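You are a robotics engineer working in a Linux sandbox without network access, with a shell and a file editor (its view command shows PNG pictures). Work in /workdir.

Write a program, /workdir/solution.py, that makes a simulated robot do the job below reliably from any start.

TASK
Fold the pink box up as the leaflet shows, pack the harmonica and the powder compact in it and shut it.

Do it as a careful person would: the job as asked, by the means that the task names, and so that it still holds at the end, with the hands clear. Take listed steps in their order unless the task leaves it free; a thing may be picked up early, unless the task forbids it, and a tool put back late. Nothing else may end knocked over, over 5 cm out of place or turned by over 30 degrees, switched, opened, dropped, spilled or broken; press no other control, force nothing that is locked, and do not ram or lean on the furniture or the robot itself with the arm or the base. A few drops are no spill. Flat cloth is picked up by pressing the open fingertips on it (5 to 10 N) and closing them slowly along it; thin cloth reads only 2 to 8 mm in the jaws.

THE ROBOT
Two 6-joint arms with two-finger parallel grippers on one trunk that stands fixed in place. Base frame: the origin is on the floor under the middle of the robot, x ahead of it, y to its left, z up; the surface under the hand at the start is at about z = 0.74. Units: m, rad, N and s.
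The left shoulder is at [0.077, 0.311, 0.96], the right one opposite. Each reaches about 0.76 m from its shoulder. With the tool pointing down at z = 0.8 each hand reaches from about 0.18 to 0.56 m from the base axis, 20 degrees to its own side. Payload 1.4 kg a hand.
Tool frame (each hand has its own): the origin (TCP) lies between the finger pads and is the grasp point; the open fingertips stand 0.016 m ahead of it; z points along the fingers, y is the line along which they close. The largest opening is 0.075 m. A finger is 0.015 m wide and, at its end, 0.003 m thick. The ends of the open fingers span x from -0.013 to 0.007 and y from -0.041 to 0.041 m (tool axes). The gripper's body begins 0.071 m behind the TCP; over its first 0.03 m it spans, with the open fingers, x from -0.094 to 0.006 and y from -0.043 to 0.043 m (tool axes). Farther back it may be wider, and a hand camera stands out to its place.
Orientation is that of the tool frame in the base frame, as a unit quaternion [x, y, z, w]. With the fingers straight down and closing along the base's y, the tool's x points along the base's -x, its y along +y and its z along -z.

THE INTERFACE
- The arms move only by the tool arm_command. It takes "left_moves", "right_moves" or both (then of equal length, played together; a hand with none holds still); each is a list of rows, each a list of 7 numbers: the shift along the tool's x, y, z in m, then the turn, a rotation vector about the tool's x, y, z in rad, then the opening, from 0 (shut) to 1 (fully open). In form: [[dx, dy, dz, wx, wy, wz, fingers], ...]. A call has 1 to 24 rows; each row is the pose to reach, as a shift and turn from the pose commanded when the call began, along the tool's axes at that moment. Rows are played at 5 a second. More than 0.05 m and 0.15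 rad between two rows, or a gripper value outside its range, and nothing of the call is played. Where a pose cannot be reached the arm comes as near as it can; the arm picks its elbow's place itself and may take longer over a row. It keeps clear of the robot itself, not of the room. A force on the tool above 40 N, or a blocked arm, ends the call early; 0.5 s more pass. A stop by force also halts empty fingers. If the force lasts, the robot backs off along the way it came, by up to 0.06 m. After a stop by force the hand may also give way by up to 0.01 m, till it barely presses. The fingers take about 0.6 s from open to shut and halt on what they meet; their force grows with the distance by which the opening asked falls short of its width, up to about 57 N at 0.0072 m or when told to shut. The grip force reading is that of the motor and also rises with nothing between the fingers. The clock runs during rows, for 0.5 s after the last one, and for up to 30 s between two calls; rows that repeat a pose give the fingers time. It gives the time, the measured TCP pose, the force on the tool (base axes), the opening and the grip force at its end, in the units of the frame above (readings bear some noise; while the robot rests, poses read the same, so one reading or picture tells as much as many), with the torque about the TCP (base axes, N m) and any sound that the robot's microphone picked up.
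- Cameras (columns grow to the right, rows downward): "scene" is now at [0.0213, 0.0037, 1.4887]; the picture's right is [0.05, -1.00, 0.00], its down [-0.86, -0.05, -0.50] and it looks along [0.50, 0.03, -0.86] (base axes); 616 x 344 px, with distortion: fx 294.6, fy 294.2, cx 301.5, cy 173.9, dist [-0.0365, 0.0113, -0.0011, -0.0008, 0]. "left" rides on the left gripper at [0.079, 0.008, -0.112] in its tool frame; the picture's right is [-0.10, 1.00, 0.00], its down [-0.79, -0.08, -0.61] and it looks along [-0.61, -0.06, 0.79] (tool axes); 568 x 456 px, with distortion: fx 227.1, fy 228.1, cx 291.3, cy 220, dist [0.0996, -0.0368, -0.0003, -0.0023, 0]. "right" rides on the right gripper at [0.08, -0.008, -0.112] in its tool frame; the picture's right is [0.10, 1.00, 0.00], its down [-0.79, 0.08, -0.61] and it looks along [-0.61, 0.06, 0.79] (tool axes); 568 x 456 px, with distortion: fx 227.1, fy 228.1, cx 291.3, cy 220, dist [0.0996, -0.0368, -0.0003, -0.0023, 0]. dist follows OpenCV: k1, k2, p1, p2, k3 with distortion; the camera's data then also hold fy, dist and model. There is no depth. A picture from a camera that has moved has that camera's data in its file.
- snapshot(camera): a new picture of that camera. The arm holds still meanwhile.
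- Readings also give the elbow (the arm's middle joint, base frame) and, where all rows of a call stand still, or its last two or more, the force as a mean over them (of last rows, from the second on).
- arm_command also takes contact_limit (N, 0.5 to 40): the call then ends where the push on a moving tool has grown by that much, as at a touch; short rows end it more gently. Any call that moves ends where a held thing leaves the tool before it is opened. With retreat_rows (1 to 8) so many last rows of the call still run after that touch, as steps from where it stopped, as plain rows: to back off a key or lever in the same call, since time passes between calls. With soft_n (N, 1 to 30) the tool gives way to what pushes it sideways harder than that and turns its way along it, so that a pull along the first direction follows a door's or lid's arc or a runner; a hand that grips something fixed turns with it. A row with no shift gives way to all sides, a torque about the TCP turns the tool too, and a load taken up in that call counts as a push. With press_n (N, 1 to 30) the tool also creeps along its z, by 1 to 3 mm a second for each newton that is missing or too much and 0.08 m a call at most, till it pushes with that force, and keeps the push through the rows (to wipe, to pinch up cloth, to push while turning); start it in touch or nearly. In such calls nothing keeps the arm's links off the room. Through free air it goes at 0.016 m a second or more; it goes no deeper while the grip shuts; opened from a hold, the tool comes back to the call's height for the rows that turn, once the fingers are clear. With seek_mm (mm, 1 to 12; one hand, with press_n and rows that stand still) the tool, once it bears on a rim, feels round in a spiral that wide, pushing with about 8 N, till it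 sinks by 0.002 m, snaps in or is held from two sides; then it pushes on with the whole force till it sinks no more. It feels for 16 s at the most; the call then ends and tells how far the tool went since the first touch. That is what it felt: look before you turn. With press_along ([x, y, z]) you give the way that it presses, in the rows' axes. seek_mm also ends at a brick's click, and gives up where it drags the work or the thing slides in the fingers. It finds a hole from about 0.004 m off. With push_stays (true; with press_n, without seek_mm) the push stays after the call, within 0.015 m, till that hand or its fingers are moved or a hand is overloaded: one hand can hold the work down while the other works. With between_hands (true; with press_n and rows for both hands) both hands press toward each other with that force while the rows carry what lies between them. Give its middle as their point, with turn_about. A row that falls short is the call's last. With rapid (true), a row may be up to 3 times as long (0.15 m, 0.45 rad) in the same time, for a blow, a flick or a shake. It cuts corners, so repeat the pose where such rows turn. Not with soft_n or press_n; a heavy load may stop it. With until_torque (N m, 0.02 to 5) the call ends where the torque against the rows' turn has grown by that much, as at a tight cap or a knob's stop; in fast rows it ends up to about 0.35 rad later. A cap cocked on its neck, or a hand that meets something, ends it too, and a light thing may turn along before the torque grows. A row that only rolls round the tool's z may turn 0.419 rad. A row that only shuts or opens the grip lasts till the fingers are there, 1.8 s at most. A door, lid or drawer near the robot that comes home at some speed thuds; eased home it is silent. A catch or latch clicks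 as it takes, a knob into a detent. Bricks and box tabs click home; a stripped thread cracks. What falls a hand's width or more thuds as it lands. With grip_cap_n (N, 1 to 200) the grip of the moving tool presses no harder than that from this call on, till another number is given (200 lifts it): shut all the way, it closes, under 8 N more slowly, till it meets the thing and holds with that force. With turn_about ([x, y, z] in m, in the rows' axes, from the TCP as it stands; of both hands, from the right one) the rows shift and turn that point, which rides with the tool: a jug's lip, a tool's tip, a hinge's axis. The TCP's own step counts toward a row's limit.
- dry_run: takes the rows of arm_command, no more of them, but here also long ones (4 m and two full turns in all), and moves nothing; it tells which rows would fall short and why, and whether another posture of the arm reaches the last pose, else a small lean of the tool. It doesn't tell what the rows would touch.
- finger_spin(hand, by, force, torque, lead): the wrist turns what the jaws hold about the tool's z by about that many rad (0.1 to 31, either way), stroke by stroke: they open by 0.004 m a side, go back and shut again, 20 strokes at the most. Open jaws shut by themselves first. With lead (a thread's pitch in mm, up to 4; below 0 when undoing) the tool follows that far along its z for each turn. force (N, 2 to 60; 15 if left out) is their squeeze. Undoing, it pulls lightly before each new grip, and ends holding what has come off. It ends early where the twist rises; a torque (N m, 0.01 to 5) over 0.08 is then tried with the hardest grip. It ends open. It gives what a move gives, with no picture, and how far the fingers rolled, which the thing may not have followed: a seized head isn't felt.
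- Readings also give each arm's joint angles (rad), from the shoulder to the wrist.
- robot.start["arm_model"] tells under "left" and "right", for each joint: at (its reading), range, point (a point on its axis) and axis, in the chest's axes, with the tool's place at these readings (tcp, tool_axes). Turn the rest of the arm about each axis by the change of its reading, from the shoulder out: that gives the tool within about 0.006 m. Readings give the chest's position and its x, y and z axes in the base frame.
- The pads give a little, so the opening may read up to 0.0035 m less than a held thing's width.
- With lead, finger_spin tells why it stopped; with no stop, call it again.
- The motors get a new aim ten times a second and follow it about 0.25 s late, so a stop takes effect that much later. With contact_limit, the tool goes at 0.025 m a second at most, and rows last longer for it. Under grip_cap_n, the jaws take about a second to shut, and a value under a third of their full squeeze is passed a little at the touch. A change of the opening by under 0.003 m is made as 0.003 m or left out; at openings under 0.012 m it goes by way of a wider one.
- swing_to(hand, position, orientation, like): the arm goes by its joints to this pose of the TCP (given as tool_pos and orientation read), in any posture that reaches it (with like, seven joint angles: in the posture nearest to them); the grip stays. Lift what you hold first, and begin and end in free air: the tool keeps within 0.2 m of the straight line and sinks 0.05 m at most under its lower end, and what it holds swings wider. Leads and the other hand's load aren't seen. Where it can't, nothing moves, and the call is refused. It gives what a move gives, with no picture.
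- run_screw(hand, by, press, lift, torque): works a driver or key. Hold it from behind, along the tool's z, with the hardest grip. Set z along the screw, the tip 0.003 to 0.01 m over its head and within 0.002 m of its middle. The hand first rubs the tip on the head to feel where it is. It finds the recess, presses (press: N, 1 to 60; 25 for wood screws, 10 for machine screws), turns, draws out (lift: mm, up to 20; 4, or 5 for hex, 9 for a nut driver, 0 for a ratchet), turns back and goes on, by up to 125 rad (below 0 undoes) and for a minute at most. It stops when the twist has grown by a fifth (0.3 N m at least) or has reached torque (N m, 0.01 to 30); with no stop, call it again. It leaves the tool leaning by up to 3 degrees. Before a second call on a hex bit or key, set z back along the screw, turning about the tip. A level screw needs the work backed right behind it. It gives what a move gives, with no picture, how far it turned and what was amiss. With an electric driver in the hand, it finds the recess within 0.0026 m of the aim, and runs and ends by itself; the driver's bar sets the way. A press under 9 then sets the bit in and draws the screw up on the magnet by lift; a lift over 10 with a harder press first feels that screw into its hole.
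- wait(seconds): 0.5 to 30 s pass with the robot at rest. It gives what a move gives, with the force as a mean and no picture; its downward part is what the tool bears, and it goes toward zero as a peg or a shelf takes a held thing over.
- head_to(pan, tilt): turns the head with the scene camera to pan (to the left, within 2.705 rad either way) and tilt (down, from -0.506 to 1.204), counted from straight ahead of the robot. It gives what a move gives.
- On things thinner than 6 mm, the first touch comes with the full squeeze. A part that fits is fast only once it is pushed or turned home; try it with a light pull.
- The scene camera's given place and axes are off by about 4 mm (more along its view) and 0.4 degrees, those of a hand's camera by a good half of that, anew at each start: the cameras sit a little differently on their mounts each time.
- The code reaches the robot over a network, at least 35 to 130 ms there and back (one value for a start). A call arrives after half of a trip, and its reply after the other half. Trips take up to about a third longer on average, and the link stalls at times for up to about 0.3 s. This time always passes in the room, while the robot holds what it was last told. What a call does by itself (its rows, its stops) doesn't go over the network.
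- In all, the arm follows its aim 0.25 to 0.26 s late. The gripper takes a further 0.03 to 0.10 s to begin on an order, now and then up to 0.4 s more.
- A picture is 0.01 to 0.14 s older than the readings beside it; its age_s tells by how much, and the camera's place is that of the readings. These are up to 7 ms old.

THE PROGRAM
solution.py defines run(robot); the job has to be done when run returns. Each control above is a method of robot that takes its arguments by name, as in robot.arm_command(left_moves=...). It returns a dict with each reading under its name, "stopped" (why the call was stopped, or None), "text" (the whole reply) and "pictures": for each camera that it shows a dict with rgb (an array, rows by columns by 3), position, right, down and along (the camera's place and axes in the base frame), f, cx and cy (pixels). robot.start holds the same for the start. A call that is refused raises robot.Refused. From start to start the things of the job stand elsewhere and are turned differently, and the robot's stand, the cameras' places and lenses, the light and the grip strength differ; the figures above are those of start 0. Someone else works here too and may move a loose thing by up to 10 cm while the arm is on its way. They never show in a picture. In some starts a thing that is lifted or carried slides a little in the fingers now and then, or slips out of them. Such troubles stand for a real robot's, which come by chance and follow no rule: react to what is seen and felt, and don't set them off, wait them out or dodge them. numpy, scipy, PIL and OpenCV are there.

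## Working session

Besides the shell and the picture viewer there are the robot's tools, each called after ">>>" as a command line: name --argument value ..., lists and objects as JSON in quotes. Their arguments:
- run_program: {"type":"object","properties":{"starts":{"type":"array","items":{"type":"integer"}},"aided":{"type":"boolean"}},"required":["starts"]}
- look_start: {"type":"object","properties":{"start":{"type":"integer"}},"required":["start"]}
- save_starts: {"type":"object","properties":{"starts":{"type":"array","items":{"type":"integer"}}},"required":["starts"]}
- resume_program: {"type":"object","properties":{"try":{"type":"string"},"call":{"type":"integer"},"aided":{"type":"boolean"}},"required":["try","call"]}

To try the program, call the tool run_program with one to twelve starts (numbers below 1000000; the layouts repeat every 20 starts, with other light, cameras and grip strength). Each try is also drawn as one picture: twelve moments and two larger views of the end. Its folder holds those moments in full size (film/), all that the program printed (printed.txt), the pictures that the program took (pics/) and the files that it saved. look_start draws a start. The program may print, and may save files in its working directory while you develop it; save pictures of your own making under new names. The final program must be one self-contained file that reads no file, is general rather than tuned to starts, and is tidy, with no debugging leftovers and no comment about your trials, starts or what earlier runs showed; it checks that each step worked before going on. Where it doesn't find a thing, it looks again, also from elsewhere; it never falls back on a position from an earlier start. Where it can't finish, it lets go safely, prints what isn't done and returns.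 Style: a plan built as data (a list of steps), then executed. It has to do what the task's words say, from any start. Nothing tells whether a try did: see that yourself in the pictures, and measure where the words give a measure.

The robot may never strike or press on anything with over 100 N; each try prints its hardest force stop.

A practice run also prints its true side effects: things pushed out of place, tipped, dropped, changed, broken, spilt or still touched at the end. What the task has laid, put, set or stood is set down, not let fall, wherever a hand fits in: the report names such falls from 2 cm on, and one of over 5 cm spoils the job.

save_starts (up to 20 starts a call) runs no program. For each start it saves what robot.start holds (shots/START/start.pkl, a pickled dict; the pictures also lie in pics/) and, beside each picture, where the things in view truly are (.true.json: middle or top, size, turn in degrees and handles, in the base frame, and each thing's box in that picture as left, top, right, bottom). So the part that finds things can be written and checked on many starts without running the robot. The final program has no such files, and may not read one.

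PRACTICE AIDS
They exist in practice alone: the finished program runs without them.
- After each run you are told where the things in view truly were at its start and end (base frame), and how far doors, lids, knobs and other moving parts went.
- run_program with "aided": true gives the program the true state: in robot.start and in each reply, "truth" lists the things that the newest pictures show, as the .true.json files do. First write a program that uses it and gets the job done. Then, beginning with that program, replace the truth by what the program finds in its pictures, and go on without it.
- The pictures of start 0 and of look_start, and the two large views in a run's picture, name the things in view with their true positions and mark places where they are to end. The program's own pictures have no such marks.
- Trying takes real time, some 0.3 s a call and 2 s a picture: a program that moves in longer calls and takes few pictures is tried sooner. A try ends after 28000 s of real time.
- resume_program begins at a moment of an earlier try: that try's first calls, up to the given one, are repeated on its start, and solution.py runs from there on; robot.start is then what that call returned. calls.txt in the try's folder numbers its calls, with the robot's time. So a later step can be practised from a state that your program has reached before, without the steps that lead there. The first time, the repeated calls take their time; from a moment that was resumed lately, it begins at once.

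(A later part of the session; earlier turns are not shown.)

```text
truly, parts that move: pink box left front ear turns from 90 (shut) to 0 (open) degrees: -0 at the start, -47.1 to 162.2 on the way, 89.6 at the end; pink box front wall turns from 90 (shut) to 0 (open) degrees: -0 at the start, -0.5 to 90.5 on the way, 89.5 at the end; pink box wall top turns from 90 (shut) to 0 (open) degrees: -0 at the start, -0.4 to 96.8 on the way, 91.6 at the end; pink box inner wall turns from 90 (shut) to 0 (open) degrees: -0 at the start, -0 to 109.4 on the way, 87.7 at the end; pink box left side turns from 90 (shut) to 0 (open) degrees: -0 at the start, -0 to 154.7 on the way, 89.8 at the end; pink box right front ear turns from 90 (shut) to 0 (open) degrees: -0 at the start, -35.9 to 157.8 on the way, 89.6 at the end; pink box right side turns from 90 (shut) to 0 (open) degrees: -0 at the start, -0 to 151.6 on the way, 89.6 at the end; pink box left back ear turns from 90 (shut) to 0 (open) degrees: 0 at the start, -47.4 to 172.1 on the way, 90.8 at the end
#118 Trouble while trying to fold the near side up: the side- panel does not stay up
#399 Trouble while trying to fold the near wing: the wing- panel does not stay up
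#441 Trouble while trying to fold the near wing: the wing- panel does not stay up
#441 GAVE UP 17

start 51: the program ran to its end; ended at 439 s after 270 calls; force stops 0; side effects: none; picture: runs/097_start51/film.png
truly, at the start (base frame, m): pink box middle [0.334, 0.03, 0.741], turned -5.0 degrees; harmonica middle [0.569, 0.133, 0.749], turned 43.0 degrees; pink box inside top [0.334, 0.032, 0.743], turned -5.0 degrees; powder compact middle [0.578, -0.184, 0.748], turned -107.0 degrees; brush middle [0.37, -0.485, 0.784], turned -88.0 degrees; cedar ring middle [0.335, 0.455, 0.79], turned -81.0 degrees; cedar block middle [0.295, -0.485, 0.779], turned -73.0 degrees; folded grey shorts middle [0.336, -0.482, 0.763], turned -89.0 degrees; folded orange t-shirt middle [0.336, 0.46, 0.771], turned -89.0 degrees; folded black shorts middle [0.323, -0.492, 0.747], turned -91.0 degrees; folded red t-shirt middle [0.335, 0.452, 0.75], turned -91.0 degrees; pink box lid flap middle [0.358, 0.333, 0.741], turned to 0.0 degrees (shut 90.0, open 0.0); pink box left lid wing middle [0.252, 0.248, 0.741], turned to 0.0 degrees (shut 90.0, open 0.0); green t-shirt middle [0.57, -0.451, 0.776], its own corners (two of the hem, then the upper outer ends) [[0.491, -0.455, 0.745], [0.563, -0.447, 0.745], [0.619, -0.549, 0.745], [0.515, -0.374, 0.745]], the middle of its top edge [0.654, -0.474, 0.749], 21% lying open; pink box lid middle [0.351, 0.237, 0.741], turned to -0.0 degrees (shut 90.0, open 0.0); white tray middle [0.567, -0.46, 0.765], turned -90.0 degrees
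truly, at the end (base frame, m): pink box middle [0.343, -0.016, 0.742], turned 36.0 degrees; harmonica middle [0.569, 0.133, 0.749], turned 43.0 degrees; pink box inside top [0.342, -0.014, 0.743], turned 36.0 degrees; powder compact middle [0.578, -0.184, 0.748], turned -107.0 degrees; cedar ring middle [0.335, 0.455, 0.79], turned -81.0 degrees; cedar block middle [0.295, -0.485, 0.779], turned -73.0 degrees; folded orange t-shirt middle [0.336, 0.46, 0.771], turned -89.0 degrees; brush middle [0.37, -0.485, 0.784], turned -88.0 degrees; folded grey shorts middle [0.336, -0.482, 0.763], turned -89.0 degrees; folded red t-shirt middle [0.335, 0.452, 0.75], turned -91.0 degrees; folded black shorts middle [0.323, -0.492, 0.747], turned -91.0 degrees; pink box right lid wing middle [0.301, 0.214, 0.742], turned to 0.2 degrees (shut 90.0, open 0.0); pink box left front ear middle [0.324, -0.155, 0.768], turned to -7.9 degrees (shut 90.0, open 0.0); pink box lid flap middle [0.166, 0.231, 0.742], turned to 0.1 degrees (shut 90.0, open 0.0); pink box lid middle [0.222, 0.153, 0.742], turned to -0.0 degrees (shut 90.0, open 0.0); pink box right back ear middle [0.372, 0.131, 0.75], turned to 0.1 degrees (shut 90.0, open 0.0)
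truly, parts that move: pink box lid flap turns from 90 (shut) to 0 (open) degrees: 0 at the start, 0 to 0.1 on the way, 0.1 at the end; pink box left lid wing turns from 90 (shut) to 0 (open) degrees: 0 at the start, 0 to 0.2 on the way, 0.2 at the end; pink box lid turns from 90 (shut) to 0 (open) degrees: -0 at the start, -0.2 to 0.1 on the way, -0 at the end; pink box inner wall turns from 90 (shut) to 0 (open) degrees: 0 at the start, 0 to 0.5 on the way, 0.2 at the end; pink box wall top turns from 90 (shut) to 0 (open) degrees: 0 at the start, -0.4 to 1.2 on the way, -0.2 at the end; pink box right lid wing turns from 90 (shut) to 0 (open) degrees: 0 at the start, 0 to 0.2 on the way, 0.2 at the end; pink box back wall turns from 90 (shut) to 0 (open) degrees: 0 at the start, -0.2 to 0.2 on the way, 0 at the end; pink box left back ear turns from 90 (shut) to 0 (open) degrees: 0 at the start, -22.3 to 0.1 on the way, -8 at the end
#139 Trouble while trying to fold the near side up: the side- panel does not stay up
#226 Trouble while trying to fold the far side up: the box is not where it was
#263 Trouble while trying to fold the far side up: the box is not where it was
#263 GAVE UP 6

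start 53: the program ran to its end; ended at 754 s after 428 calls; force stops 0; side effects: none; picture: runs/097_start53/film.png
truly, at the start (base frame, m): pink box middle [0.373, -0.082, 0.741], turned 12.0 degrees; harmonica middle [0.581, 0.203, 0.749], turned 152.0 degrees; pink box inside top [0.373, -0.08, 0.743], turned 12.0 degrees; powder compact middle [0.572, -0.249, 0.748], turned -73.0 degrees; cedar ring middle [0.335, 0.455, 0.79], turned -81.0 degrees; folded orange t-shirt middle [0.336, 0.46, 0.771], turned -89.0 degrees; cedar block middle [0.295, -0.485, 0.779], turned -73.0 degrees; folded red t-shirt middle [0.335, 0.452, 0.75], turned -91.0 degrees; brush middle [0.37, -0.485, 0.784], turned -88.0 degrees; folded grey shorts middle [0.336, -0.482, 0.763], turned -89.0 degrees; folded black shorts middle [0.323, -0.492, 0.747], turned -91.0 degrees; pink box lid flap middle [0.309, 0.215, 0.741], turned to 0.0 degrees (shut 90.0, open 0.0); blue shorts middle [0.571, 0.43, 0.775], its own corners (two of the hem, then the upper outer ends) [[0.522, 0.446, 0.745], [0.564, 0.33, 0.745], [0.605, 0.378, 0.745], [0.602, 0.423, 0.745]], the middle of its top edge [0.665, 0.459, 0.749], 26% lying open; tub middle [0.567, 0.43, 0.777], turned -90.0 degrees; pink box left front ear middle [0.286, -0.205, 0.741], turned to -0.0 degrees (shut 90.0, open 0.0); pink box inner wall middle [0.409, -0.249, 0.741], turned to -0.0 degrees (shut 90.0, open 0.0)
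truly, at the end (base frame, m): pink box middle [0.373, -0.1, 0.741], turned -5.0 degrees; harmonica middle [0.581, 0.203, 0.749], turned 152.0 degrees; pink box inside top [0.373, -0.098, 0.743], turned -5.0 degrees; powder compact middle [0.572, -0.249, 0.748], turned -73.0 degrees; cedar ring middle [0.335, 0.455, 0.79], turned -81.0 degrees; cedar block middle [0.295, -0.485, 0.779], turned -73.0 degrees; folded orange t-shirt middle [0.336, 0.46, 0.771], turned -89.0 degrees; brush middle [0.37, -0.485, 0.784], turned -88.0 degrees; folded grey shorts middle [0.336, -0.482, 0.763], turned -89.0 degrees; folded red t-shirt middle [0.335, 0.452, 0.75], turned -91.0 degrees; folded black shorts middle [0.323, -0.492, 0.747], turned -91.0 degrees; pink box wall top middle [0.366, -0.173, 0.801], turned to 80.1 degrees (shut 90.0, open 0.0); pink box front wall middle [0.366, -0.177, 0.771], turned to 89.6 degrees (shut 90.0, open 0.0); pink box inner wall middle [0.367, -0.169, 0.773], turned to 99.1 degrees (shut 90.0, open 0.0); pink box lid flap middle [0.401, 0.202, 0.742], turned to 0.5 degrees (shut 90.0, open 0.0); pink box left lid wing middle [0.295, 0.119, 0.75], turned to 22.9 degrees (shut 90.0, open 0.0)
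truly, parts that move: pink box lid flap turns from 90 (shut) to 0 (open) degrees: 0 at the start, 0 to 0.5 on the way, 0.5 at the end; pink box left front ear turns from 90 (shut) to 0 (open) degrees: -0 at the start, -25.3 to 162.5 on the way, 89.6 at the end; pink box inner wall turns from 90 (shut) to 0 (open) degrees: -0 at the start, -0 to 120.3 on the way, 99.1 at the end; pink box wall top turns from 90 (shut) to 0 (open) degrees: -0 at the start, -0.5 to 82.5 on the way, 80.1 at the end; pink box front wall turns from 90 (shut) to 0 (open) degrees: -0 at the start, -0.4 to 91 on the way, 89.6 at the end; pink box back wall turns from 90 (shut) to 0 (open) degrees: -0 at the start, -1.8 to 0.7 on the way, 0 at the end; pink box lid turns from 90 (shut) to 0 (open) degrees: 0 at the start, -0.2 to 1.3 on the way, -0 at the end; pink box right back ear turns from 90 (shut) to 0 (open) degrees: 0 at the start, -35.8 to 172.1 on the way, 92.4 at the end
#379 Trouble while trying to fold the near wing: the wing- panel does not stay up
#421 Trouble while trying to fold the near wing: the wing- panel does not stay up
#421 GAVE UP 17

start 54: the program ran to its end; ended at 842 s after 496 calls; force stops 0; side effects: none; picture: runs/097_start54/film.png
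truly, at the start (base frame, m): pink box middle [0.357, 0.058, 0.741], turned 36.0 degrees; harmonica middle [0.548, 0.211, 0.749], turned -113.0 degrees; pink box inside top [0.356, 0.059, 0.743], turned 36.0 degrees; powder compact middle [0.597, -0.151, 0.748], turned -85.0 degrees; brush middle [0.37, -0.435, 0.784], turned -88.0 degrees; cedar block middle [0.295, -0.435, 0.779], turned -73.0 degrees; folded grey shorts middle [0.336, -0.432, 0.763], turned -89.0 degrees; folded black shorts middle [0.323, -0.442, 0.747], turned -91.0 degrees; pink box right lid wing middle [0.314, 0.287, 0.741], turned to 0.0 degrees (shut 90.0, open 0.0); pink box right back ear middle [0.387, 0.206, 0.741], turned to 0.0 degrees (shut 90.0, open 0.0); pink box back wall middle [0.295, 0.144, 0.741], turned to -0.0 degrees (shut 90.0, open 0.0); pink box lid middle [0.236, 0.226, 0.741], turned to -0.0 degrees (shut 90.0, open 0.0); pink box right side middle [0.447, 0.123, 0.741], turned to -0.0 degrees (shut 90.0, open 0.0); pink box lid flap middle [0.179, 0.304, 0.741], turned to 0.0 degrees (shut 90.0, open 0.0); pink box left lid wing middle [0.153, 0.171, 0.741], turned to 0.0 degrees (shut 90.0, open 0.0); pink box left back ear middle [0.207, 0.076, 0.741], turned to 0.0 degrees (shut 90.0, open 0.0)
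truly, at the end (base frame, m): pink box middle [0.376, -0.059, 0.741], turned -6.0 degrees; harmonica middle [0.552, 0.218, 0.749], turned 135.0 degrees; pink box inside top [0.376, -0.058, 0.743], turned -6.0 degrees; powder compact middle [0.597, -0.151, 0.748], turned -85.0 degrees; cedar block middle [0.295, -0.435, 0.779], turned -73.0 degrees; brush middle [0.37, -0.435, 0.784], turned -88.0 degrees; folded grey shorts middle [0.336, -0.432, 0.763], turned -89.0 degrees; cedar ring middle [0.335, 0.505, 0.79], turned -81.0 degrees; folded black shorts middle [0.323, -0.442, 0.747], turned -91.0 degrees; folded orange t-shirt middle [0.336, 0.51, 0.771], turned -89.0 degrees; folded red t-shirt middle [0.335, 0.502, 0.75], turned -91.0 degrees; pink box lid flap middle [0.406, 0.243, 0.742], turned to 0.3 degrees (shut 90.0, open 0.0); pink box wall top middle [0.368, -0.132, 0.8], turned to 90.8 degrees (shut 90.0, open 0.0); pink box left lid wing middle [0.3, 0.16, 0.75], turned to 22.8 degrees (shut 90.0, open 0.0); pink box front wall middle [0.368, -0.136, 0.771], turned to 89.5 degrees (shut 90.0, open 0.0); pink box inner wall middle [0.369, -0.129, 0.771], turned to 88.5 degrees (shut 90.0, open 0.0)
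truly, parts that move: pink box right lid wing turns from 90 (shut) to 0 (open) degrees: 0 at the start, 0 to 0.3 on the way, 0.3 at the end; pink box right back ear turns from 90 (shut) to 0 (open) degrees: 0 at the start, -32.7 to 172 on the way, 89.9 at the end; pink box back wall turns from 90 (shut) to 0 (open) degrees: -0 at the start, -1.4 to 0.2 on the way, 0 at the end; pink box lid turns from 90 (shut) to 0 (open) degrees: -0 at the start, -0.2 to 1.3 on the way, -0 at the end; pink box right side turns from 90 (shut) to 0 (open) degrees: -0 at the start, -0 to 150.6 on the way, 89.6 at the end; pink box lid flap turns from 90 (shut) to 0 (open) degrees: 0 at the start, 0 to 0.4 on the way, 0.3 at the end; pink box left lid wing turns from 90 (shut) to 0 (open) degrees: 0 at the start, 0 to 56 on the way, 22.8 at the end; pink box left back ear turns from 90 (shut) to 0 (open) degrees: 0 at the start, -31.8 to 172.1 on the way, 90.2 at the end
#130 Trouble while trying to fold the near side up: the side- panel does not stay up
#447 Trouble while trying to fold the near wing: the wing- panel does not stay up
#489 Trouble while trying to fold the near wing: the wing- panel does not stay up
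#489 GAVE UP 17

start 55: the program ran to its end; ended at 848 s after 482 calls; force stops 0; side effects: none; picture: runs/097_start55/film.png
truly, at the start (base frame, m): pink box middle [0.346, 0.005, 0.741], turned 11.0 degrees; harmonica middle [0.534, 0.226, 0.749], turned -171.0 degrees; pink box inside top [0.346, 0.007, 0.743], turned 11.0 degrees; powder compact middle [0.552, -0.183, 0.748], turned -84.0 degrees; brush middle [0.32, -0.485, 0.784], turned -88.0 degrees; cedar ring middle [0.285, 0.455, 0.79], turned -81.0 degrees; cedar block middle [0.245, -0.485, 0.779], turned -73.0 degrees; folded grey shorts middle [0.286, -0.482, 0.763], turned -89.0 degrees; folded orange t-shirt middle [0.286, 0.46, 0.771], turned -89.0 degrees; folded black shorts middle [0.273, -0.492, 0.747], turned -91.0 degrees; folded red t-shirt middle [0.285, 0.452, 0.75], turned -91.0 degrees; green t-shirt middle [0.52, -0.451, 0.776], its own corners (two of the hem, then the upper outer ends) [[0.441, -0.455, 0.745], [0.513, -0.447, 0.745], [0.569, -0.549, 0.745], [0.465, -0.374, 0.745]], the middle of its top edge [0.604, -0.474, 0.749], 21% lying open; white tray middle [0.517, -0.46, 0.765], turned -90.0 degrees; pink box lid flap middle [0.287, 0.303, 0.741], turned to 0.0 degrees (shut 90.0, open 0.0); blue shorts middle [0.521, 0.43, 0.775], its own corners (two of the hem, then the upper outer ends) [[0.472, 0.446, 0.745], [0.514, 0.33, 0.745], [0.555, 0.378, 0.745], [0.552, 0.423, 0.745]], the middle of its top edge [0.615, 0.459, 0.749], 26% lying open; tub middle [0.517, 0.43, 0.777], turned -90.0 degrees
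truly, at the end (base frame, m): pink box middle [0.372, -0.099, 0.741], turned -5.0 degrees; harmonica middle [0.536, 0.229, 0.749], turned -180.0 degrees; pink box inside top [0.372, -0.097, 0.743], turned -5.0 degrees; powder compact middle [0.563, -0.184, 0.748], turned -3.0 degrees; cedar ring middle [0.285, 0.455, 0.79], turned -81.0 degrees; folded orange t-shirt middle [0.286, 0.46, 0.771], turned -89.0 degrees; brush middle [0.32, -0.485, 0.784], turned -88.0 degrees; cedar block middle [0.245, -0.485, 0.779], turned -73.0 degrees; folded grey shorts middle [0.286, -0.482, 0.763], turned -89.0 degrees; folded red t-shirt middle [0.285, 0.452, 0.75], turned -91.0 degrees; pink box wall top middle [0.366, -0.172, 0.801], turned to 89.0 degrees (shut 90.0, open 0.0); folded black shorts middle [0.273, -0.492, 0.747], turned -91.0 degrees; pink box front wall middle [0.365, -0.175, 0.771], turned to 89.5 degrees (shut 90.0, open 0.0); pink box inner wall middle [0.366, -0.168, 0.771], turned to 90.3 degrees (shut 90.0, open 0.0); pink box lid flap middle [0.399, 0.204, 0.742], turned to 0.4 degrees (shut 90.0, open 0.0); blue shorts middle [0.521, 0.43, 0.775], its own corners (two of the hem, then the upper outer ends) [[0.472, 0.447, 0.745], [0.514, 0.331, 0.745], [0.555, 0.379, 0.745], [0.552, 0.424, 0.745]], the middle of its top edge [0.615, 0.46, 0.749], 26% lying open
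truly, parts that move: pink box lid flap turns from 90 (shut) to 0 (open) degrees: 0 at the start, 0 to 0.5 on the way, 0.4 at the end; pink box inner wall turns from 90 (shut) to 0 (open) degrees: -0 at the start, -0 to 108.3 on the way, 90.3 at the end; pink box lid turns from 90 (shut) to 0 (open) degrees: 0 at the start, -0.2 to 0.7 on the way, -0 at the end; pink box right lid wing turns from 90 (shut) to 0 (open) degrees: 0 at the start, 0 to 0.3 on the way, 0.3 at the end; pink box left lid wing turns from 90 (shut) to 0 (open) degrees: 0 at the start, 0 to 56 on the way, 23.6 at the end; pink box back wall turns from 90 (shut) to 0 (open) degrees: -0 at the start, -0.9 to 0.8 on the way, 0 at the end; pink box right back ear turns from 90 (shut) to 0 (open) degrees: 0 at the start, -31.7 to 172.1 on the way, 90.6 at the end; pink box right side turns from 90 (shut) to 0 (open) degrees: -0 at the start, -0 to 150.2 on the way, 89.5 at the end
#117 Trouble while trying to fold the near side up: the side- panel does not stay up
#433 Trouble while trying to fold the near wing: the wing- panel does not stay up
#475 Trouble while trying to fold the near wing: the wing- panel does not stay up
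#475 GAVE UP 17

start 57: the program ran to its end; ended at 793 s after 472 calls; force stops 0; side effects: none; picture: runs/097_start57/film.png
truly, at the start (base frame, m): pink box middle [0.337, 0.015, 0.741], turned 13.0 degrees; harmonica middle [0.53, 0.145, 0.749], turned -82.0 degrees; pink box inside top [0.336, 0.017, 0.743], turned 13.0 degrees; powder compact middle [0.559, -0.231, 0.748], turned -105.0 degrees; brush middle [0.32, -0.485, 0.784], turned -88.0 degrees; cedar ring middle [0.285, 0.455, 0.79], turned -81.0 degrees; cedar block middle [0.245, -0.485, 0.779], turned -73.0 degrees; folded orange t-shirt middle [0.286, 0.46, 0.771], turned -89.0 degrees; folded grey shorts middle [0.286, -0.482, 0.763], turned -89.0 degrees; folded black shorts middle [0.273, -0.492, 0.747], turned -91.0 degrees; folded red t-shirt middle [0.285, 0.452, 0.75], turned -91.0 degrees; green t-shirt middle [0.52, -0.451, 0.776], its own corners (two of the hem, then the upper outer ends) [[0.441, -0.455, 0.745], [0.513, -0.447, 0.745], [0.569, -0.549, 0.745], [0.465, -0.374, 0.745]], the middle of its top edge [0.604, -0.474, 0.749], 21% lying open; blue shorts middle [0.521, 0.43, 0.775], its own corners (two of the hem, then the upper outer ends) [[0.472, 0.446, 0.745], [0.514, 0.33, 0.745], [0.555, 0.378, 0.745], [0.552, 0.423, 0.745]], the middle of its top edge [0.615, 0.459, 0.749], 26% lying open; tub middle [0.517, 0.43, 0.777], turned -90.0 degrees; white tray middle [0.517, -0.46, 0.765], turned -90.0 degrees; pink box lid flap middle [0.271, 0.311, 0.741], turned to 0.0 degrees (shut 90.0, open 0.0)
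truly, at the end (base frame, m): pink box middle [0.372, -0.099, 0.741], turned -5.0 degrees; harmonica middle [0.555, 0.153, 0.749], turned -90.0 degrees; pink box inside top [0.372, -0.097, 0.743], turned -5.0 degrees; powder compact middle [0.559, -0.231, 0.748], turned -105.0 degrees; cedar ring middle [0.285, 0.455, 0.79], turned -81.0 degrees; folded orange t-shirt middle [0.286, 0.46, 0.771], turned -89.0 degrees; brush middle [0.32, -0.485, 0.784], turned -88.0 degrees; cedar block middle [0.245, -0.485, 0.779], turned -73.0 degrees; folded grey shorts middle [0.286, -0.482, 0.763], turned -89.0 degrees; folded red t-shirt middle [0.285, 0.452, 0.75], turned -91.0 degrees; folded black shorts middle [0.273, -0.492, 0.747], turned -91.0 degrees; pink box wall top middle [0.365, -0.172, 0.8], turned to 92.1 degrees (shut 90.0, open 0.0); pink box front wall middle [0.364, -0.175, 0.771], turned to 89.5 degrees (shut 90.0, open 0.0); pink box inner wall middle [0.365, -0.168, 0.771], turned to 87.2 degrees (shut 90.0, open 0.0); pink box lid flap middle [0.401, 0.203, 0.742], turned to 0.5 degrees (shut 90.0, open 0.0); green t-shirt middle [0.52, -0.451, 0.776], its own corners (two of the hem, then the upper outer ends) [[0.441, -0.455, 0.745], [0.513, -0.447, 0.745], [0.569, -0.549, 0.745], [0.465, -0.374, 0.745]], the middle of its top edge [0.604, -0.474, 0.749], 21% lying open
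truly, parts that move: pink box lid flap turns from 90 (shut) to 0 (open) degrees: 0 at the start, 0 to 0.6 on the way, 0.5 at the end; pink box inner wall turns from 90 (shut) to 0 (open) degrees: -0 at the start, -0 to 105.6 on the way, 87.2 at the end; pink box lid turns from 90 (shut) to 0 (open) degrees: 0 at the start, -0.2 to 1.1 on the way, -0 at the end; pink box right lid wing turns from 90 (shut) to 0 (open) degrees: 0 at the start, 0 to 0.3 on the way, 0.3 at the end; pink box left lid wing turns from 90 (shut) to 0 (open) degrees: 0 at the start, 0 to 56.8 on the way, 26.2 at the end; pink box back wall turns from 90 (shut) to 0 (open) degrees: -0 at the start, -0.6 to 0.2 on the way, 0 at the end; pink box right back ear turns from 90 (shut) to 0 (open) degrees: 0 at the start, -39.7 to 172.1 on the way, 90.3 at the end; pink box right side turns from 90 (shut) to 0 (open) degrees: -0 at the start, -0.2 to 152.6 on the way, 90 at the end
#155 Trouble while trying to fold the far side up: the left arm was stopped: stopped in row 4 (left hand): the arm was blocked (hand on something outside); the commanded pose is now the measured one
#423 Trouble while trying to fold the near wing: the wing- panel does not stay up
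#465 Trouble while trying to fold the near wing: the wing- panel does not stay up
#465 GAVE UP 17

start 58: the program ran to its end; ended at 749 s after 441 calls; force stops 0; side effects: none; picture: runs/097_start58/film.png
truly, at the start (base frame, m): pink box middle [0.34, -0.044, 0.741], turned 12.0 degrees; harmonica middle [0.511, 0.229, 0.749], turned -52.0 degrees; pink box inside top [0.34, -0.042, 0.743], turned 12.0 degrees; powder compact middle [0.546, -0.201, 0.748], turned -85.0 degrees; cedar ring middle [0.285, 0.505, 0.79], turned -81.0 degrees; folded orange t-shirt middle [0.286, 0.51, 0.771], turned -89.0 degrees; folded red t-shirt middle [0.285, 0.502, 0.75], turned -91.0 degrees; cedar block middle [0.245, -0.435, 0.779], turned -73.0 degrees; brush middle [0.32, -0.435, 0.784], turned -88.0 degrees; folded grey shorts middle [0.286, -0.432, 0.763], turned -89.0 degrees; folded black shorts middle [0.273, -0.442, 0.747], turned -91.0 degrees; blue shorts middle [0.521, 0.48, 0.775], its own corners (two of the hem, then the upper outer ends) [[0.472, 0.496, 0.745], [0.514, 0.38, 0.745], [0.555, 0.428, 0.745], [0.552, 0.473, 0.745]], the middle of its top edge [0.615, 0.509, 0.749], 26% lying open; tub middle [0.517, 0.48, 0.777], turned -90.0 degrees; pink box lid flap middle [0.276, 0.253, 0.741], turned to 0.0 degrees (shut 90.0, open 0.0); green t-shirt middle [0.52, -0.401, 0.776], its own corners (two of the hem, then the upper outer ends) [[0.441, -0.405, 0.745], [0.513, -0.397, 0.745], [0.569, -0.499, 0.745], [0.465, -0.324, 0.745]], the middle of its top edge [0.604, -0.424, 0.749], 21% lying open; white tray middle [0.517, -0.41, 0.765], turned -90.0 degrees
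truly, at the end (base frame, m): pink box middle [0.384, -0.061, 0.741], turned -6.0 degrees; harmonica middle [0.533, 0.249, 0.749], turned -45.0 degrees; pink box inside top [0.384, -0.059, 0.743], turned -6.0 degrees; powder compact middle [0.546, -0.201, 0.748], turned -85.0 degrees; brush middle [0.32, -0.435, 0.784], turned -88.0 degrees; cedar block middle [0.245, -0.435, 0.779], turned -73.0 degrees; folded grey shorts middle [0.286, -0.432, 0.763], turned -89.0 degrees; cedar ring middle [0.285, 0.505, 0.79], turned -81.0 degrees; folded black shorts middle [0.273, -0.442, 0.747], turned -91.0 degrees; folded orange t-shirt middle [0.286, 0.51, 0.771], turned -89.0 degrees; folded red t-shirt middle [0.285, 0.502, 0.75], turned -91.0 degrees; pink box lid flap middle [0.415, 0.241, 0.742], turned to 0.4 degrees (shut 90.0, open 0.0); pink box wall top middle [0.376, -0.134, 0.801], turned to 88.9 degrees (shut 90.0, open 0.0); pink box left lid wing middle [0.308, 0.159, 0.751], turned to 24.1 degrees (shut 90.0, open 0.0); green t-shirt middle [0.52, -0.401, 0.776], its own corners (two of the hem, then the upper outer ends) [[0.441, -0.405, 0.745], [0.513, -0.397, 0.745], [0.569, -0.499, 0.745], [0.465, -0.324, 0.745]], the middle of its top edge [0.604, -0.424, 0.749], 21% lying open; pink box front wall middle [0.376, -0.137, 0.771], turned to 89.5 degrees (shut 90.0, open 0.0)
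truly, parts that move: pink box lid flap turns from 90 (shut) to 0 (open) degrees: 0 at the start, 0 to 0.4 on the way, 0.4 at the end; pink box inner wall turns from 90 (shut) to 0 (open) degrees: -0 at the start, -0 to 101.1 on the way, 90.4 at the end; pink box wall top turns from 90 (shut) to 0 (open) degrees: -0 at the start, -0.3 to 97.2 on the way, 88.9 at the end; pink box right lid wing turns from 90 (shut) to 0 (open) degrees: 0 at the start, 0 to 0.3 on the way, 0.2 at the end; pink box back wall turns from 90 (shut) to 0 (open) degrees: -0 at the start, -1.9 to 1 on the way, 0 at the end; pink box right back ear turns from 90 (shut) to 0 (open) degrees: 0 at the start, -18.7 to 172.1 on the way, 90.4 at the end; pink box lid turns from 90 (shut) to 0 (open) degrees: 0 at the start, -0.1 to 1.3 on the way, -0 at the end; pink box left back ear turns from 90 (shut) to 0 (open) degrees: 0 at the start, -41 to 172.1 on the way, 90.4 at the end
#200 Trouble while trying to fold the far front ear in: the front ear+ slipped from the jaws
#392 Trouble while trying to fold the near wing: the wing- panel does not stay up
#434 Trouble while trying to fold the near wing: the wing- panel does not stay up
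#434 GAVE UP 17

start 59: the program ran to its end; ended at 434 s after 267 calls; force stops 0; side effects: none; picture: runs/097_start59/film.png
truly, at the start (base frame, m): pink box middle [0.399, -0.026, 0.741], turned 26.0 degrees; harmonica middle [0.604, 0.217, 0.749], turned -88.0 degrees; pink box inside top [0.398, -0.025, 0.743], turned 26.0 degrees; powder compact middle [0.641, -0.204, 0.748], turned -53.0 degrees; cedar block middle [0.345, -0.435, 0.779], turned -73.0 degrees; brush middle [0.42, -0.435, 0.784], turned -88.0 degrees; folded grey shorts middle [0.386, -0.432, 0.763], turned -89.0 degrees; cedar ring middle [0.385, 0.505, 0.79], turned -81.0 degrees; folded black shorts middle [0.373, -0.442, 0.747], turned -91.0 degrees; folded orange t-shirt middle [0.386, 0.51, 0.771], turned -89.0 degrees; folded red t-shirt middle [0.385, 0.502, 0.75], turned -91.0 degrees; pink box lid flap middle [0.266, 0.246, 0.741], turned to 0.0 degrees (shut 90.0, open 0.0); green t-shirt middle [0.62, -0.401, 0.776], its own corners (two of the hem, then the upper outer ends) [[0.541, -0.405, 0.745], [0.613, -0.397, 0.745], [0.669, -0.499, 0.745], [0.565, -0.324, 0.745]], the middle of its top edge [0.704, -0.424, 0.749], 21% lying open; pink box right lid wing middle [0.396, 0.207, 0.741], turned to 0.0 degrees (shut 90.0, open 0.0); white tray middle [0.617, -0.41, 0.765], turned -90.0 degrees; pink box lid middle [0.308, 0.16, 0.741], turned to -0.0 degrees (shut 90.0, open 0.0)
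truly, at the end (base frame, m): pink box middle [0.372, 0.022, 0.741], turned 18.0 degrees; harmonica middle [0.604, 0.217, 0.749], turned -88.0 degrees; pink box inside top [0.372, 0.024, 0.743], turned 18.0 degrees; powder compact middle [0.641, -0.204, 0.748], turned -53.0 degrees; cedar block middle [0.345, -0.435, 0.779], turned -73.0 degrees; brush middle [0.42, -0.435, 0.784], turned -88.0 degrees; folded grey shorts middle [0.386, -0.432, 0.763], turned -89.0 degrees; pink box lid flap middle [0.279, 0.311, 0.742], turned to 0.3 degrees (shut 90.0, open 0.0); cedar ring middle [0.385, 0.505, 0.79], turned -81.0 degrees; folded black shorts middle [0.373, -0.442, 0.747], turned -91.0 degrees; folded orange t-shirt middle [0.386, 0.51, 0.771], turned -89.0 degrees; pink box lid middle [0.308, 0.22, 0.741], turned to -0.0 degrees (shut 90.0, open 0.0); pink box right lid wing middle [0.402, 0.254, 0.742], turned to 0.3 degrees (shut 90.0, open 0.0); folded red t-shirt middle [0.385, 0.502, 0.75], turned -91.0 degrees; pink box left lid wing middle [0.213, 0.192, 0.742], turned to 0.2 degrees (shut 90.0, open 0.0); pink box right back ear middle [0.429, 0.147, 0.77], turned to -17.1 degrees (shut 90.0, open 0.0)
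truly, parts that move: pink box lid flap turns from 90 (shut) to 0 (open) degrees: 0 at the start, 0 to 0.3 on the way, 0.3 at the end; pink box right lid wing turns from 90 (shut) to 0 (open) degrees: 0 at the start, 0 to 0.3 on the way, 0.3 at the end; pink box lid turns from 90 (shut) to 0 (open) degrees: -0 at the start, -0.2 to 0.8 on the way, -0 at the end; pink box left front ear turns from 90 (shut) to 0 (open) degrees: -0 at the start, -0 to 0.1 on the way, 0 at the end; pink box inner wall turns from 90 (shut) to 0 (open) degrees: -0 at the start, -0 to 51.7 on the way, 21.2 at the end; pink box wall top turns from 90 (shut) to 0 (open) degrees: -0 at the start, -0.4 to 7.9 on the way, 0.9 at the end; pink box front wall turns from 90 (shut) to 0 (open) degrees: -0 at the start, -0.5 to -0 on the way, -0 at the end; pink box back wall turns from 90 (shut) to 0 (open) degrees: -0 at the start, -0.7 to 2.5 on the way, 0 at the end
#124 Trouble while trying to fold the far side up: the box is not where it was
#228 Trouble while trying to fold the near front ear in: the front ear- slipped from the jaws
#262 Trouble while trying to fold the near front ear in: the front ear- slipped from the jaws
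#262 GAVE UP 10
```

```bash
cd /workdir; awk '/^== 17/{p=1} p' runs/097_start53/log.txt | head -50; echo ------; awk '/^== 17/{p=1} /^== 18/{p=0} p' runs/083_start30*/log.txt
```

```text
== 17 fold the near wing @314 t=541.7
#316 hold_front:4 r at [ 31 -32  91] off [1 1 3] o [ 0 -1  0] F [0 0 2] gap 50.4 g0
#317 r(103, 115) box(360,2,21) err[-2.8  1.7  0.1] rim=82/88 inner=97/92
#318 hold_front:6 r at [ 30 -32  29] off [0 1 1] o [0 0 0] F [-1  0  2] gap 50.4 g0
#319 hold_front:7 r at [ 28 -32  28] off [-2  1  0] o [0 0 0] F [ 1 -1  1] gap 8.6 g58
#320 slide_held:3 r at [ -13 -141   27] off [0 3 0] o [0 0 0] F [ 3  0 -1] gap 8.6 g58
#321 s(299, 361) box(371,-97,-4) err[-0.6 -0.4 -0.4] inner=98/92 rim=82/88
#322 hold_front:12 r at [ 30 -36  26] off [ 0  0 -1] o [0 0 0] F [ 2  3 17] gap 8.6 g58
#324 fold_lying:4 l at [-66 226  50] off [-1  0  2] o [0 0 0] F [0 0 3] gap 75.1 g0
#325 l(131, 138) box(372,-98,-5) err[-3.7  0.7  0.1] inner=98/92 rim=82/88
#326 touch_down:2 l at [-58 227  15] off [0 1 0] o [1 0 0] F [-1  0  2] gap 75.1 g0
#327 touch_down:4 l at [-65 227   0] off [-8  1 -3] o [-1  2  0] F [ 5 -1 23] gap 74.3 g0
#328 pry_up:9 l at [-65 228  -1] off [-7  2 -4] o [0 2 0] F [ 0 -1 25] gap 65.0 g16
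#329 pry_up:14 l at [-63 226  -1] off [-3  0 -4] o [0 1 0] F [-2  0 25] gap 57.2 g9
#330 pry_up:16 l at [-72 227   5] off [-11   1   2] o [0 3 0] F [ 1 -1 14] gap 74.0 g0
#331 pry_up:17 l at [-57 226  15] off [1 0 0] o [0 0 0] F [ 3 -1 -1] gap 74.5 g0
#332 touch_down:2 l at [-57 226  15] off [1 0 0] o [0 0 0] F [ 4 -3 -1] gap 74.5 g0
#333 touch_down:4 l at [-66 227   0] off [-8  1 -3] o [-1  2  0] F [ 6 -2 22] gap 74.0 g0
#334 pry_up:9 l at [-65 229  -1] off [-8  3 -4] o [0 2 0] F [ 3 -2 26] gap 63.2 g16
#335 pry_up:14 l at [-62 227  -1] off [-1  1 -4] o [ 1 -1 -1] F [-2  0 27] gap 57.1 g9
#336 pry_up:16 l at [-71 227   4] off [-10   1   1] o [1 2 0] F [-2 -1 13] gap 74.2 g0
#337 pry_up:17 l at [-57 226  14] off [ 1  0 -1] o [0 0 0] F [ 4 -1 -2] gap 74.9 g0
#338 pry_up:20 l at [-64 226  49] off [1 0 1] o [0 0 0] F [ 2 -2 -2] gap 74.9 g0
#339 l(140, 141) box(372,-98,-5) err[-3.2  0.3  0.2] inner=98/92 rim=82/88 w-=16/16
#340 touch_down:2 l at [-136  227   37] off [-2  1 -1] o [0 0 0] F [-2  1  2] gap 74.9 g0
#341 touch_down:4 l at [-136  227   17] off [-1  1  4] o [0 0 0] F [ 0 -1  2] gap 74.7 g0
#343 pinch_up:5 l at [-37 222  24] off [ 11  -4 -20] o [-2 -3 -1] F [-5  2  0] gap 0.0 g0
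#344 press_flat:3 l at [-65 225 102] off [ 0 -1  0] o [0 0 0] F [ 4 -2  0] gap 74.9 g0
#345 fold_lying:4 l at [-66 227 108] off [-1  1  0] o [0 0 0] F [-1  1 -2] gap 74.9 g0
    likeliest_fold 20
#347 l(150, 175) box(372,-98,-5) err[-2.3  0.4  0.2] inner=98/92 rim=82/88 w-=16/21
#348 touch_down:2 l at [-59 227  14] off [-1  1 -1] o [0 0 0] F [-1  1  2] gap 74.9 g0
#349 touch_down:4 l at [-65 227   0] off [-8  1 -3] o [-1  2  0] F [ 3  0 24] gap 74.3 g0
#350 pry_up:9 l at [-64 228  -1] off [-6  2 -4] o [0 2 0] F [ 0  0 25] gap 63.7 g16
#351 pry_up:14 l at [-63 225  -3] off [-3 -1 -6] o [0 1 0] F [-3 -1 24] gap 50.0 g7
#352 pry_up:16 l at [-74 226   5] off [-13   0   2] o [0 3 0] F [-1 -2 13] gap 74.3 g0
#353 pry_up:17 l at [-56 227  15] off [1 1 0] o [0 0 0] F [ 5 -2 -1] gap 75.1 g0
#354 touch_down:2 l at [-57 226  16] off [0 0 1] o [0 0 0] F [ 3 -2 -2] gap 75.1 g0
#355 touch_down:4 l at [-66 227  -1] off [-8  1 -4] o [0 2 0] F [ 1  1 24] gap 75.1 g0
#356 pry_up:9 l at [-64 229  -2] off [-6  3 -5] o [0 2 0] F [ 0 -1 25] gap 61.9 g3
#357 pry_up:14 l at [-61 226  -2] off [-1  0 -5] o [0 0 0] F [ 1 -2 25] gap 49.3 g8
#358 pry_up:16 l at [-72 226   4] off [-12   0   1] o [0 3 0] F [ 1 -2 14] gap 74.2 g0
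#359 pry_up:17 l at [-55 225  15] off [ 2 -1  0] o [0 0 0] F [ 4 -1 -2] gap 74.9 g0
#360 pry_up:20 l at [-64 226  48] off [1 0 0] o [0 0 0] F [ 3 -2  0] gap 74.9 g0
#361 l(112, 141) box(373,-99,-5) err[-3.6 -0.8 -0.1] inner=98/92 rim=82/88 w-=24/15
#362 touch_down:2 l at [-134  226   37] off [ 0  0 -1] o [0 0 0] F [-3  1  0] gap 74.9 g0
#363 touch_down:4 l at [-135  226   17] off [0 0 4] o [0 0 0] F [-1  0  2] gap 74.7 g0
#364 pinch_up:5 l at [-37 223  22] off [ 11  -3 -21] o [-2 -3 -1] F [-4  2  2] gap 0.0 g0
#365 press_flat:3 l at [-63 225 103] off [ 2 -1  1] o [0 0 0] F [ 4 -2  0] gap 75.1 g0
#366 fold_lying:4 l at [-65 226 109] off [0 0 1] o [0 0 0] F [ 2 -1 -1] gap 75.1 g0
------
== 17 fold the far wing @292 t=486.6
#294 fold_lying:3 l at [ 65 224  48] off [ 0 -2  0] o [0 0 0] F [ 2 -2  2] gap 75.1 g0
#295 l(107, 124) box(371,-75,-5) err[ 1.7 -2.4 -0.8] inner=99/92 rim=81/88 be+=90/94
#296 touch_down:2 l at [ 57 225  16] off [ 0 -1  1] o [0 0 0] F [2 0 1] gap 75.1 g0
#297 touch_down:4 l at [ 56 223   4] off [-2 -3  1] o [0 0 1] F [-9  2 26] gap 74.0 g0
#298 pry_up:9 l at [ 60 223   2] off [ 2 -3 -1] o [ 0 -1  1] F [ 0 -1 26] gap 61.7 g18
#299 pry_up:14 l at [ 60 224   0] off [ 0 -2 -3] o [-1  0  0] F [ 3 -1 17] gap 52.0 g6
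#300 pry_up:16 l at [ 73 223   6] off [12 -3  3] o [-1 -3  0] F [0 1 7] gap 74.5 g0
#301 pry_up:17 l at [ 57 225  13] off [-1 -1 -2] o [0 0 0] F [-6  1  2] gap 75.1 g0
#302 touch_down:2 l at [ 56 225  15] off [-1 -1  0] o [0 0 0] F [1 0 0] gap 75.1 g0
#303 touch_down:4 l at [ 59 225   3] off [ 1 -1  0] o [0 0 1] F [-9  1 27] gap 74.0 g0
#304 pry_up:9 l at [ 60 224   2] off [ 3 -2 -1] o [ 0 -1  1] F [-6  2 25] gap 61.0 g7
#305 pry_up:14 l at [ 61 225  -1] off [ 0 -1 -4] o [-1  0  0] F [ 0 -2 21] gap 47.9 g3
#306 pry_up:16 l at [ 75 223   6] off [14 -3  3] o [-1 -3  0] F [2 0 8] gap 74.0 g0
#307 pry_up:17 l at [ 57 226  15] off [-1  0  0] o [0 0 0] F [-7  2  2] gap 74.5 g0
#308 pry_up:20 l at [ 64 228  47] off [-1  2 -1] o [0 1 0] F [-11   3   1] gap 74.5 g0
#309 l(93, 123) box(370,-76,-5) err[ 1.3 -1.6 -0.2] inner=99/92 rim=82/88 w+=16/14 be+=90/94
#310 touch_down:2 l at [137 228  34] off [ 2  2 -4] o [0 0 0] F [ 6 -1 -1] gap 74.5 g0
#311 touch_down:4 l at [135 227  18] off [1 1 6] o [0 0 0] F [0 0 2] gap 74.5 g0
#313 pinch_up:5 l at [ 41 227  46] off [-7  1  2] o [0 1 1] F [-1 -1  7] gap 2.0 g51
#314 press_flat:13 l at [ 45 227  33] off [-9  1  1] o [0 1 1] F [-6  2 16] gap 2.0 g52
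#315 press_flat:13 l at [ 32 227  12] off [-17   1 -16] o [1 4 0] F [1 0 6] gap 13.9 g0
#316 press_flat:13 l at [ 38 226  11] off [-5  0 -7] o [0 1 0] F [1 0 6] gap 26.5 g0
#317 press_flat:13 l at [ 39 227   6] off [0 1 1] o [1 0 0] F [-1 -1 20] gap 29.0 g0
#318 press_flat:15 l at [ 82 226  37] off [-1  0 -2] o [0 0 0] F [-4  1  0] gap 29.0 g0
#319 press_flat:16 l at [ 64 227 107] off [-1  1  0] o [0 0 0] F [-12   3  -1] gap 74.9 g0
#320 l(149, 161) box(368,-77,-4) err[ 0.9 -1.6  0.2] inner=99/92 rim=82/88 w+=98/98 be+=90/94
    evidence 1.0
```

```bash
cd /workdir && ls runs/083_start30*/ | head -20; ls runs | tail -40 | tr '\n' ' '; f=$(ls runs/083_start30*/*.py 2>/dev/null | head -1); echo $f; [ -n "$f" ] && awk '/^def pinch_up/,/^def lift_edge/' $f
```

```text
calls.txt
film
film.png
log.txt
looks.pkl
pics
printed.txt
solution.py
state_0.pkl
state_112.pkl
state_134.pkl
state_150.pkl
state_159.pkl
state_175.pkl
state_18.pkl
state_184.pkl
state_204.pkl
state_224.pkl
state_251.pkl
state_257.pkl
081_start14 081_start16 081_start2 081_start3 081_start6 081_start7 082_start12 083_start20 083_start21 083_start22 083_start24 083_start25 083_start26 083_start29 083_start30 083_start32 083_start36 084_start20 085_start24 086_start24 087_start24 088_start20 089_start24 090_start20 091_start24 092_start20 093_start24 094_start20 095_start24 096_start20 097_start43 097_start47 097_start48 097_start51 097_start53 097_start54 097_start55 097_start57 097_start58 097_start59 runs/083_start30/solution.py
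def pinch_up(job, hand, crease, top):
    """Shuts the jaws on a raised panel, which stands it up, and bends it on to `top`. True if they hold it."""
    angle = job.angle(crease.name)
    touch_down(job, hand, crease.by_edge(angle, gap=WIDE).shifted(8 * crease.out), above=25)
    poses = [crease.by_edge(a, 6) for a in (angle, 30, 40, 50, 65, 90, top) if a >= angle]
    job.hands.move(hand, *[pose.but(gap=max(pose.gap - 5, 0)) for pose in poses], mm=6, degrees=5, rest=1)
    return job.hands.gap(hand) > 0.8


# How a bent panel is pressed down: its angle, the hand's tilt, the jaws' gap and the push.
PRESS_SIDE = ((136, 44, 0, 19.5), (141, 42, 14, 22), (149, 20, 26, 24.5), (157, 4, 28, 26))
PRESS_WING = ((130, 38, 0, 8), (139, 34, 14, 9), (156, 16, 26, 10), (176, 2, 28, 18))
PRESS_FLAP = ((134, 40, 0, 4), (134, 36, 14, 3))


def press_flat(job, hand, crease, pressing):
    """Bends a raised panel over, presses it down and lets it rise again slowly."""
    if not pinch_up(job, hand, crease, pressing[0][0] - 4):
        job.hands.move(hand, job.hands.pose(hand).but(gap=WIDE), crease.hover(90))
        job.expect(crease.name, 10, 10)
        return
    bend = pressing[-1][0]
    kept = crease_keeps(bend) + 5
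    job.expect(crease.name, kept)
    for name in CREASES:
        if PANELS[name][0] == crease.name:
            job.expect(name, -17)
    for row in pressing:
        job.hands.move(hand, crease.on_face(*row), mm=6, degrees=4, rest=1)
    last = crease.on_face(kept - 16, 0, 28, 0)
    job.hands.move(hand, *[crease.on_face(a, 0, 28, 0) for a in np.linspace(bend - 12, kept - 16, 5)], mm=10)
    job.hands.move(hand, last.shifted(35 * UP), crease.hover(kept))


def fold_lying(job, hand, crease, pressing):
    """Folds a panel that lies on the table: pries it up, then presses it flat so that it stays upright."""
    job.hands.travel(hand, crease.hover(100))
    job.hands.move(hand, crease.hover(job.angle(crease.name)))
    job.check(hand)
    raised = False
    for _ in range(7):
        if job.angle(crease.name) > 45 and job.shows(crease.name, 10):
            return
        if raised:
            press_flat(job, hand, crease, pressing)
        raised = not raised and pry_up(job, hand, crease)
        job.check(hand)
    raise Trouble(f"the {crease.name} panel does not stay up")


def lift_edge(job, hand, crease):
```

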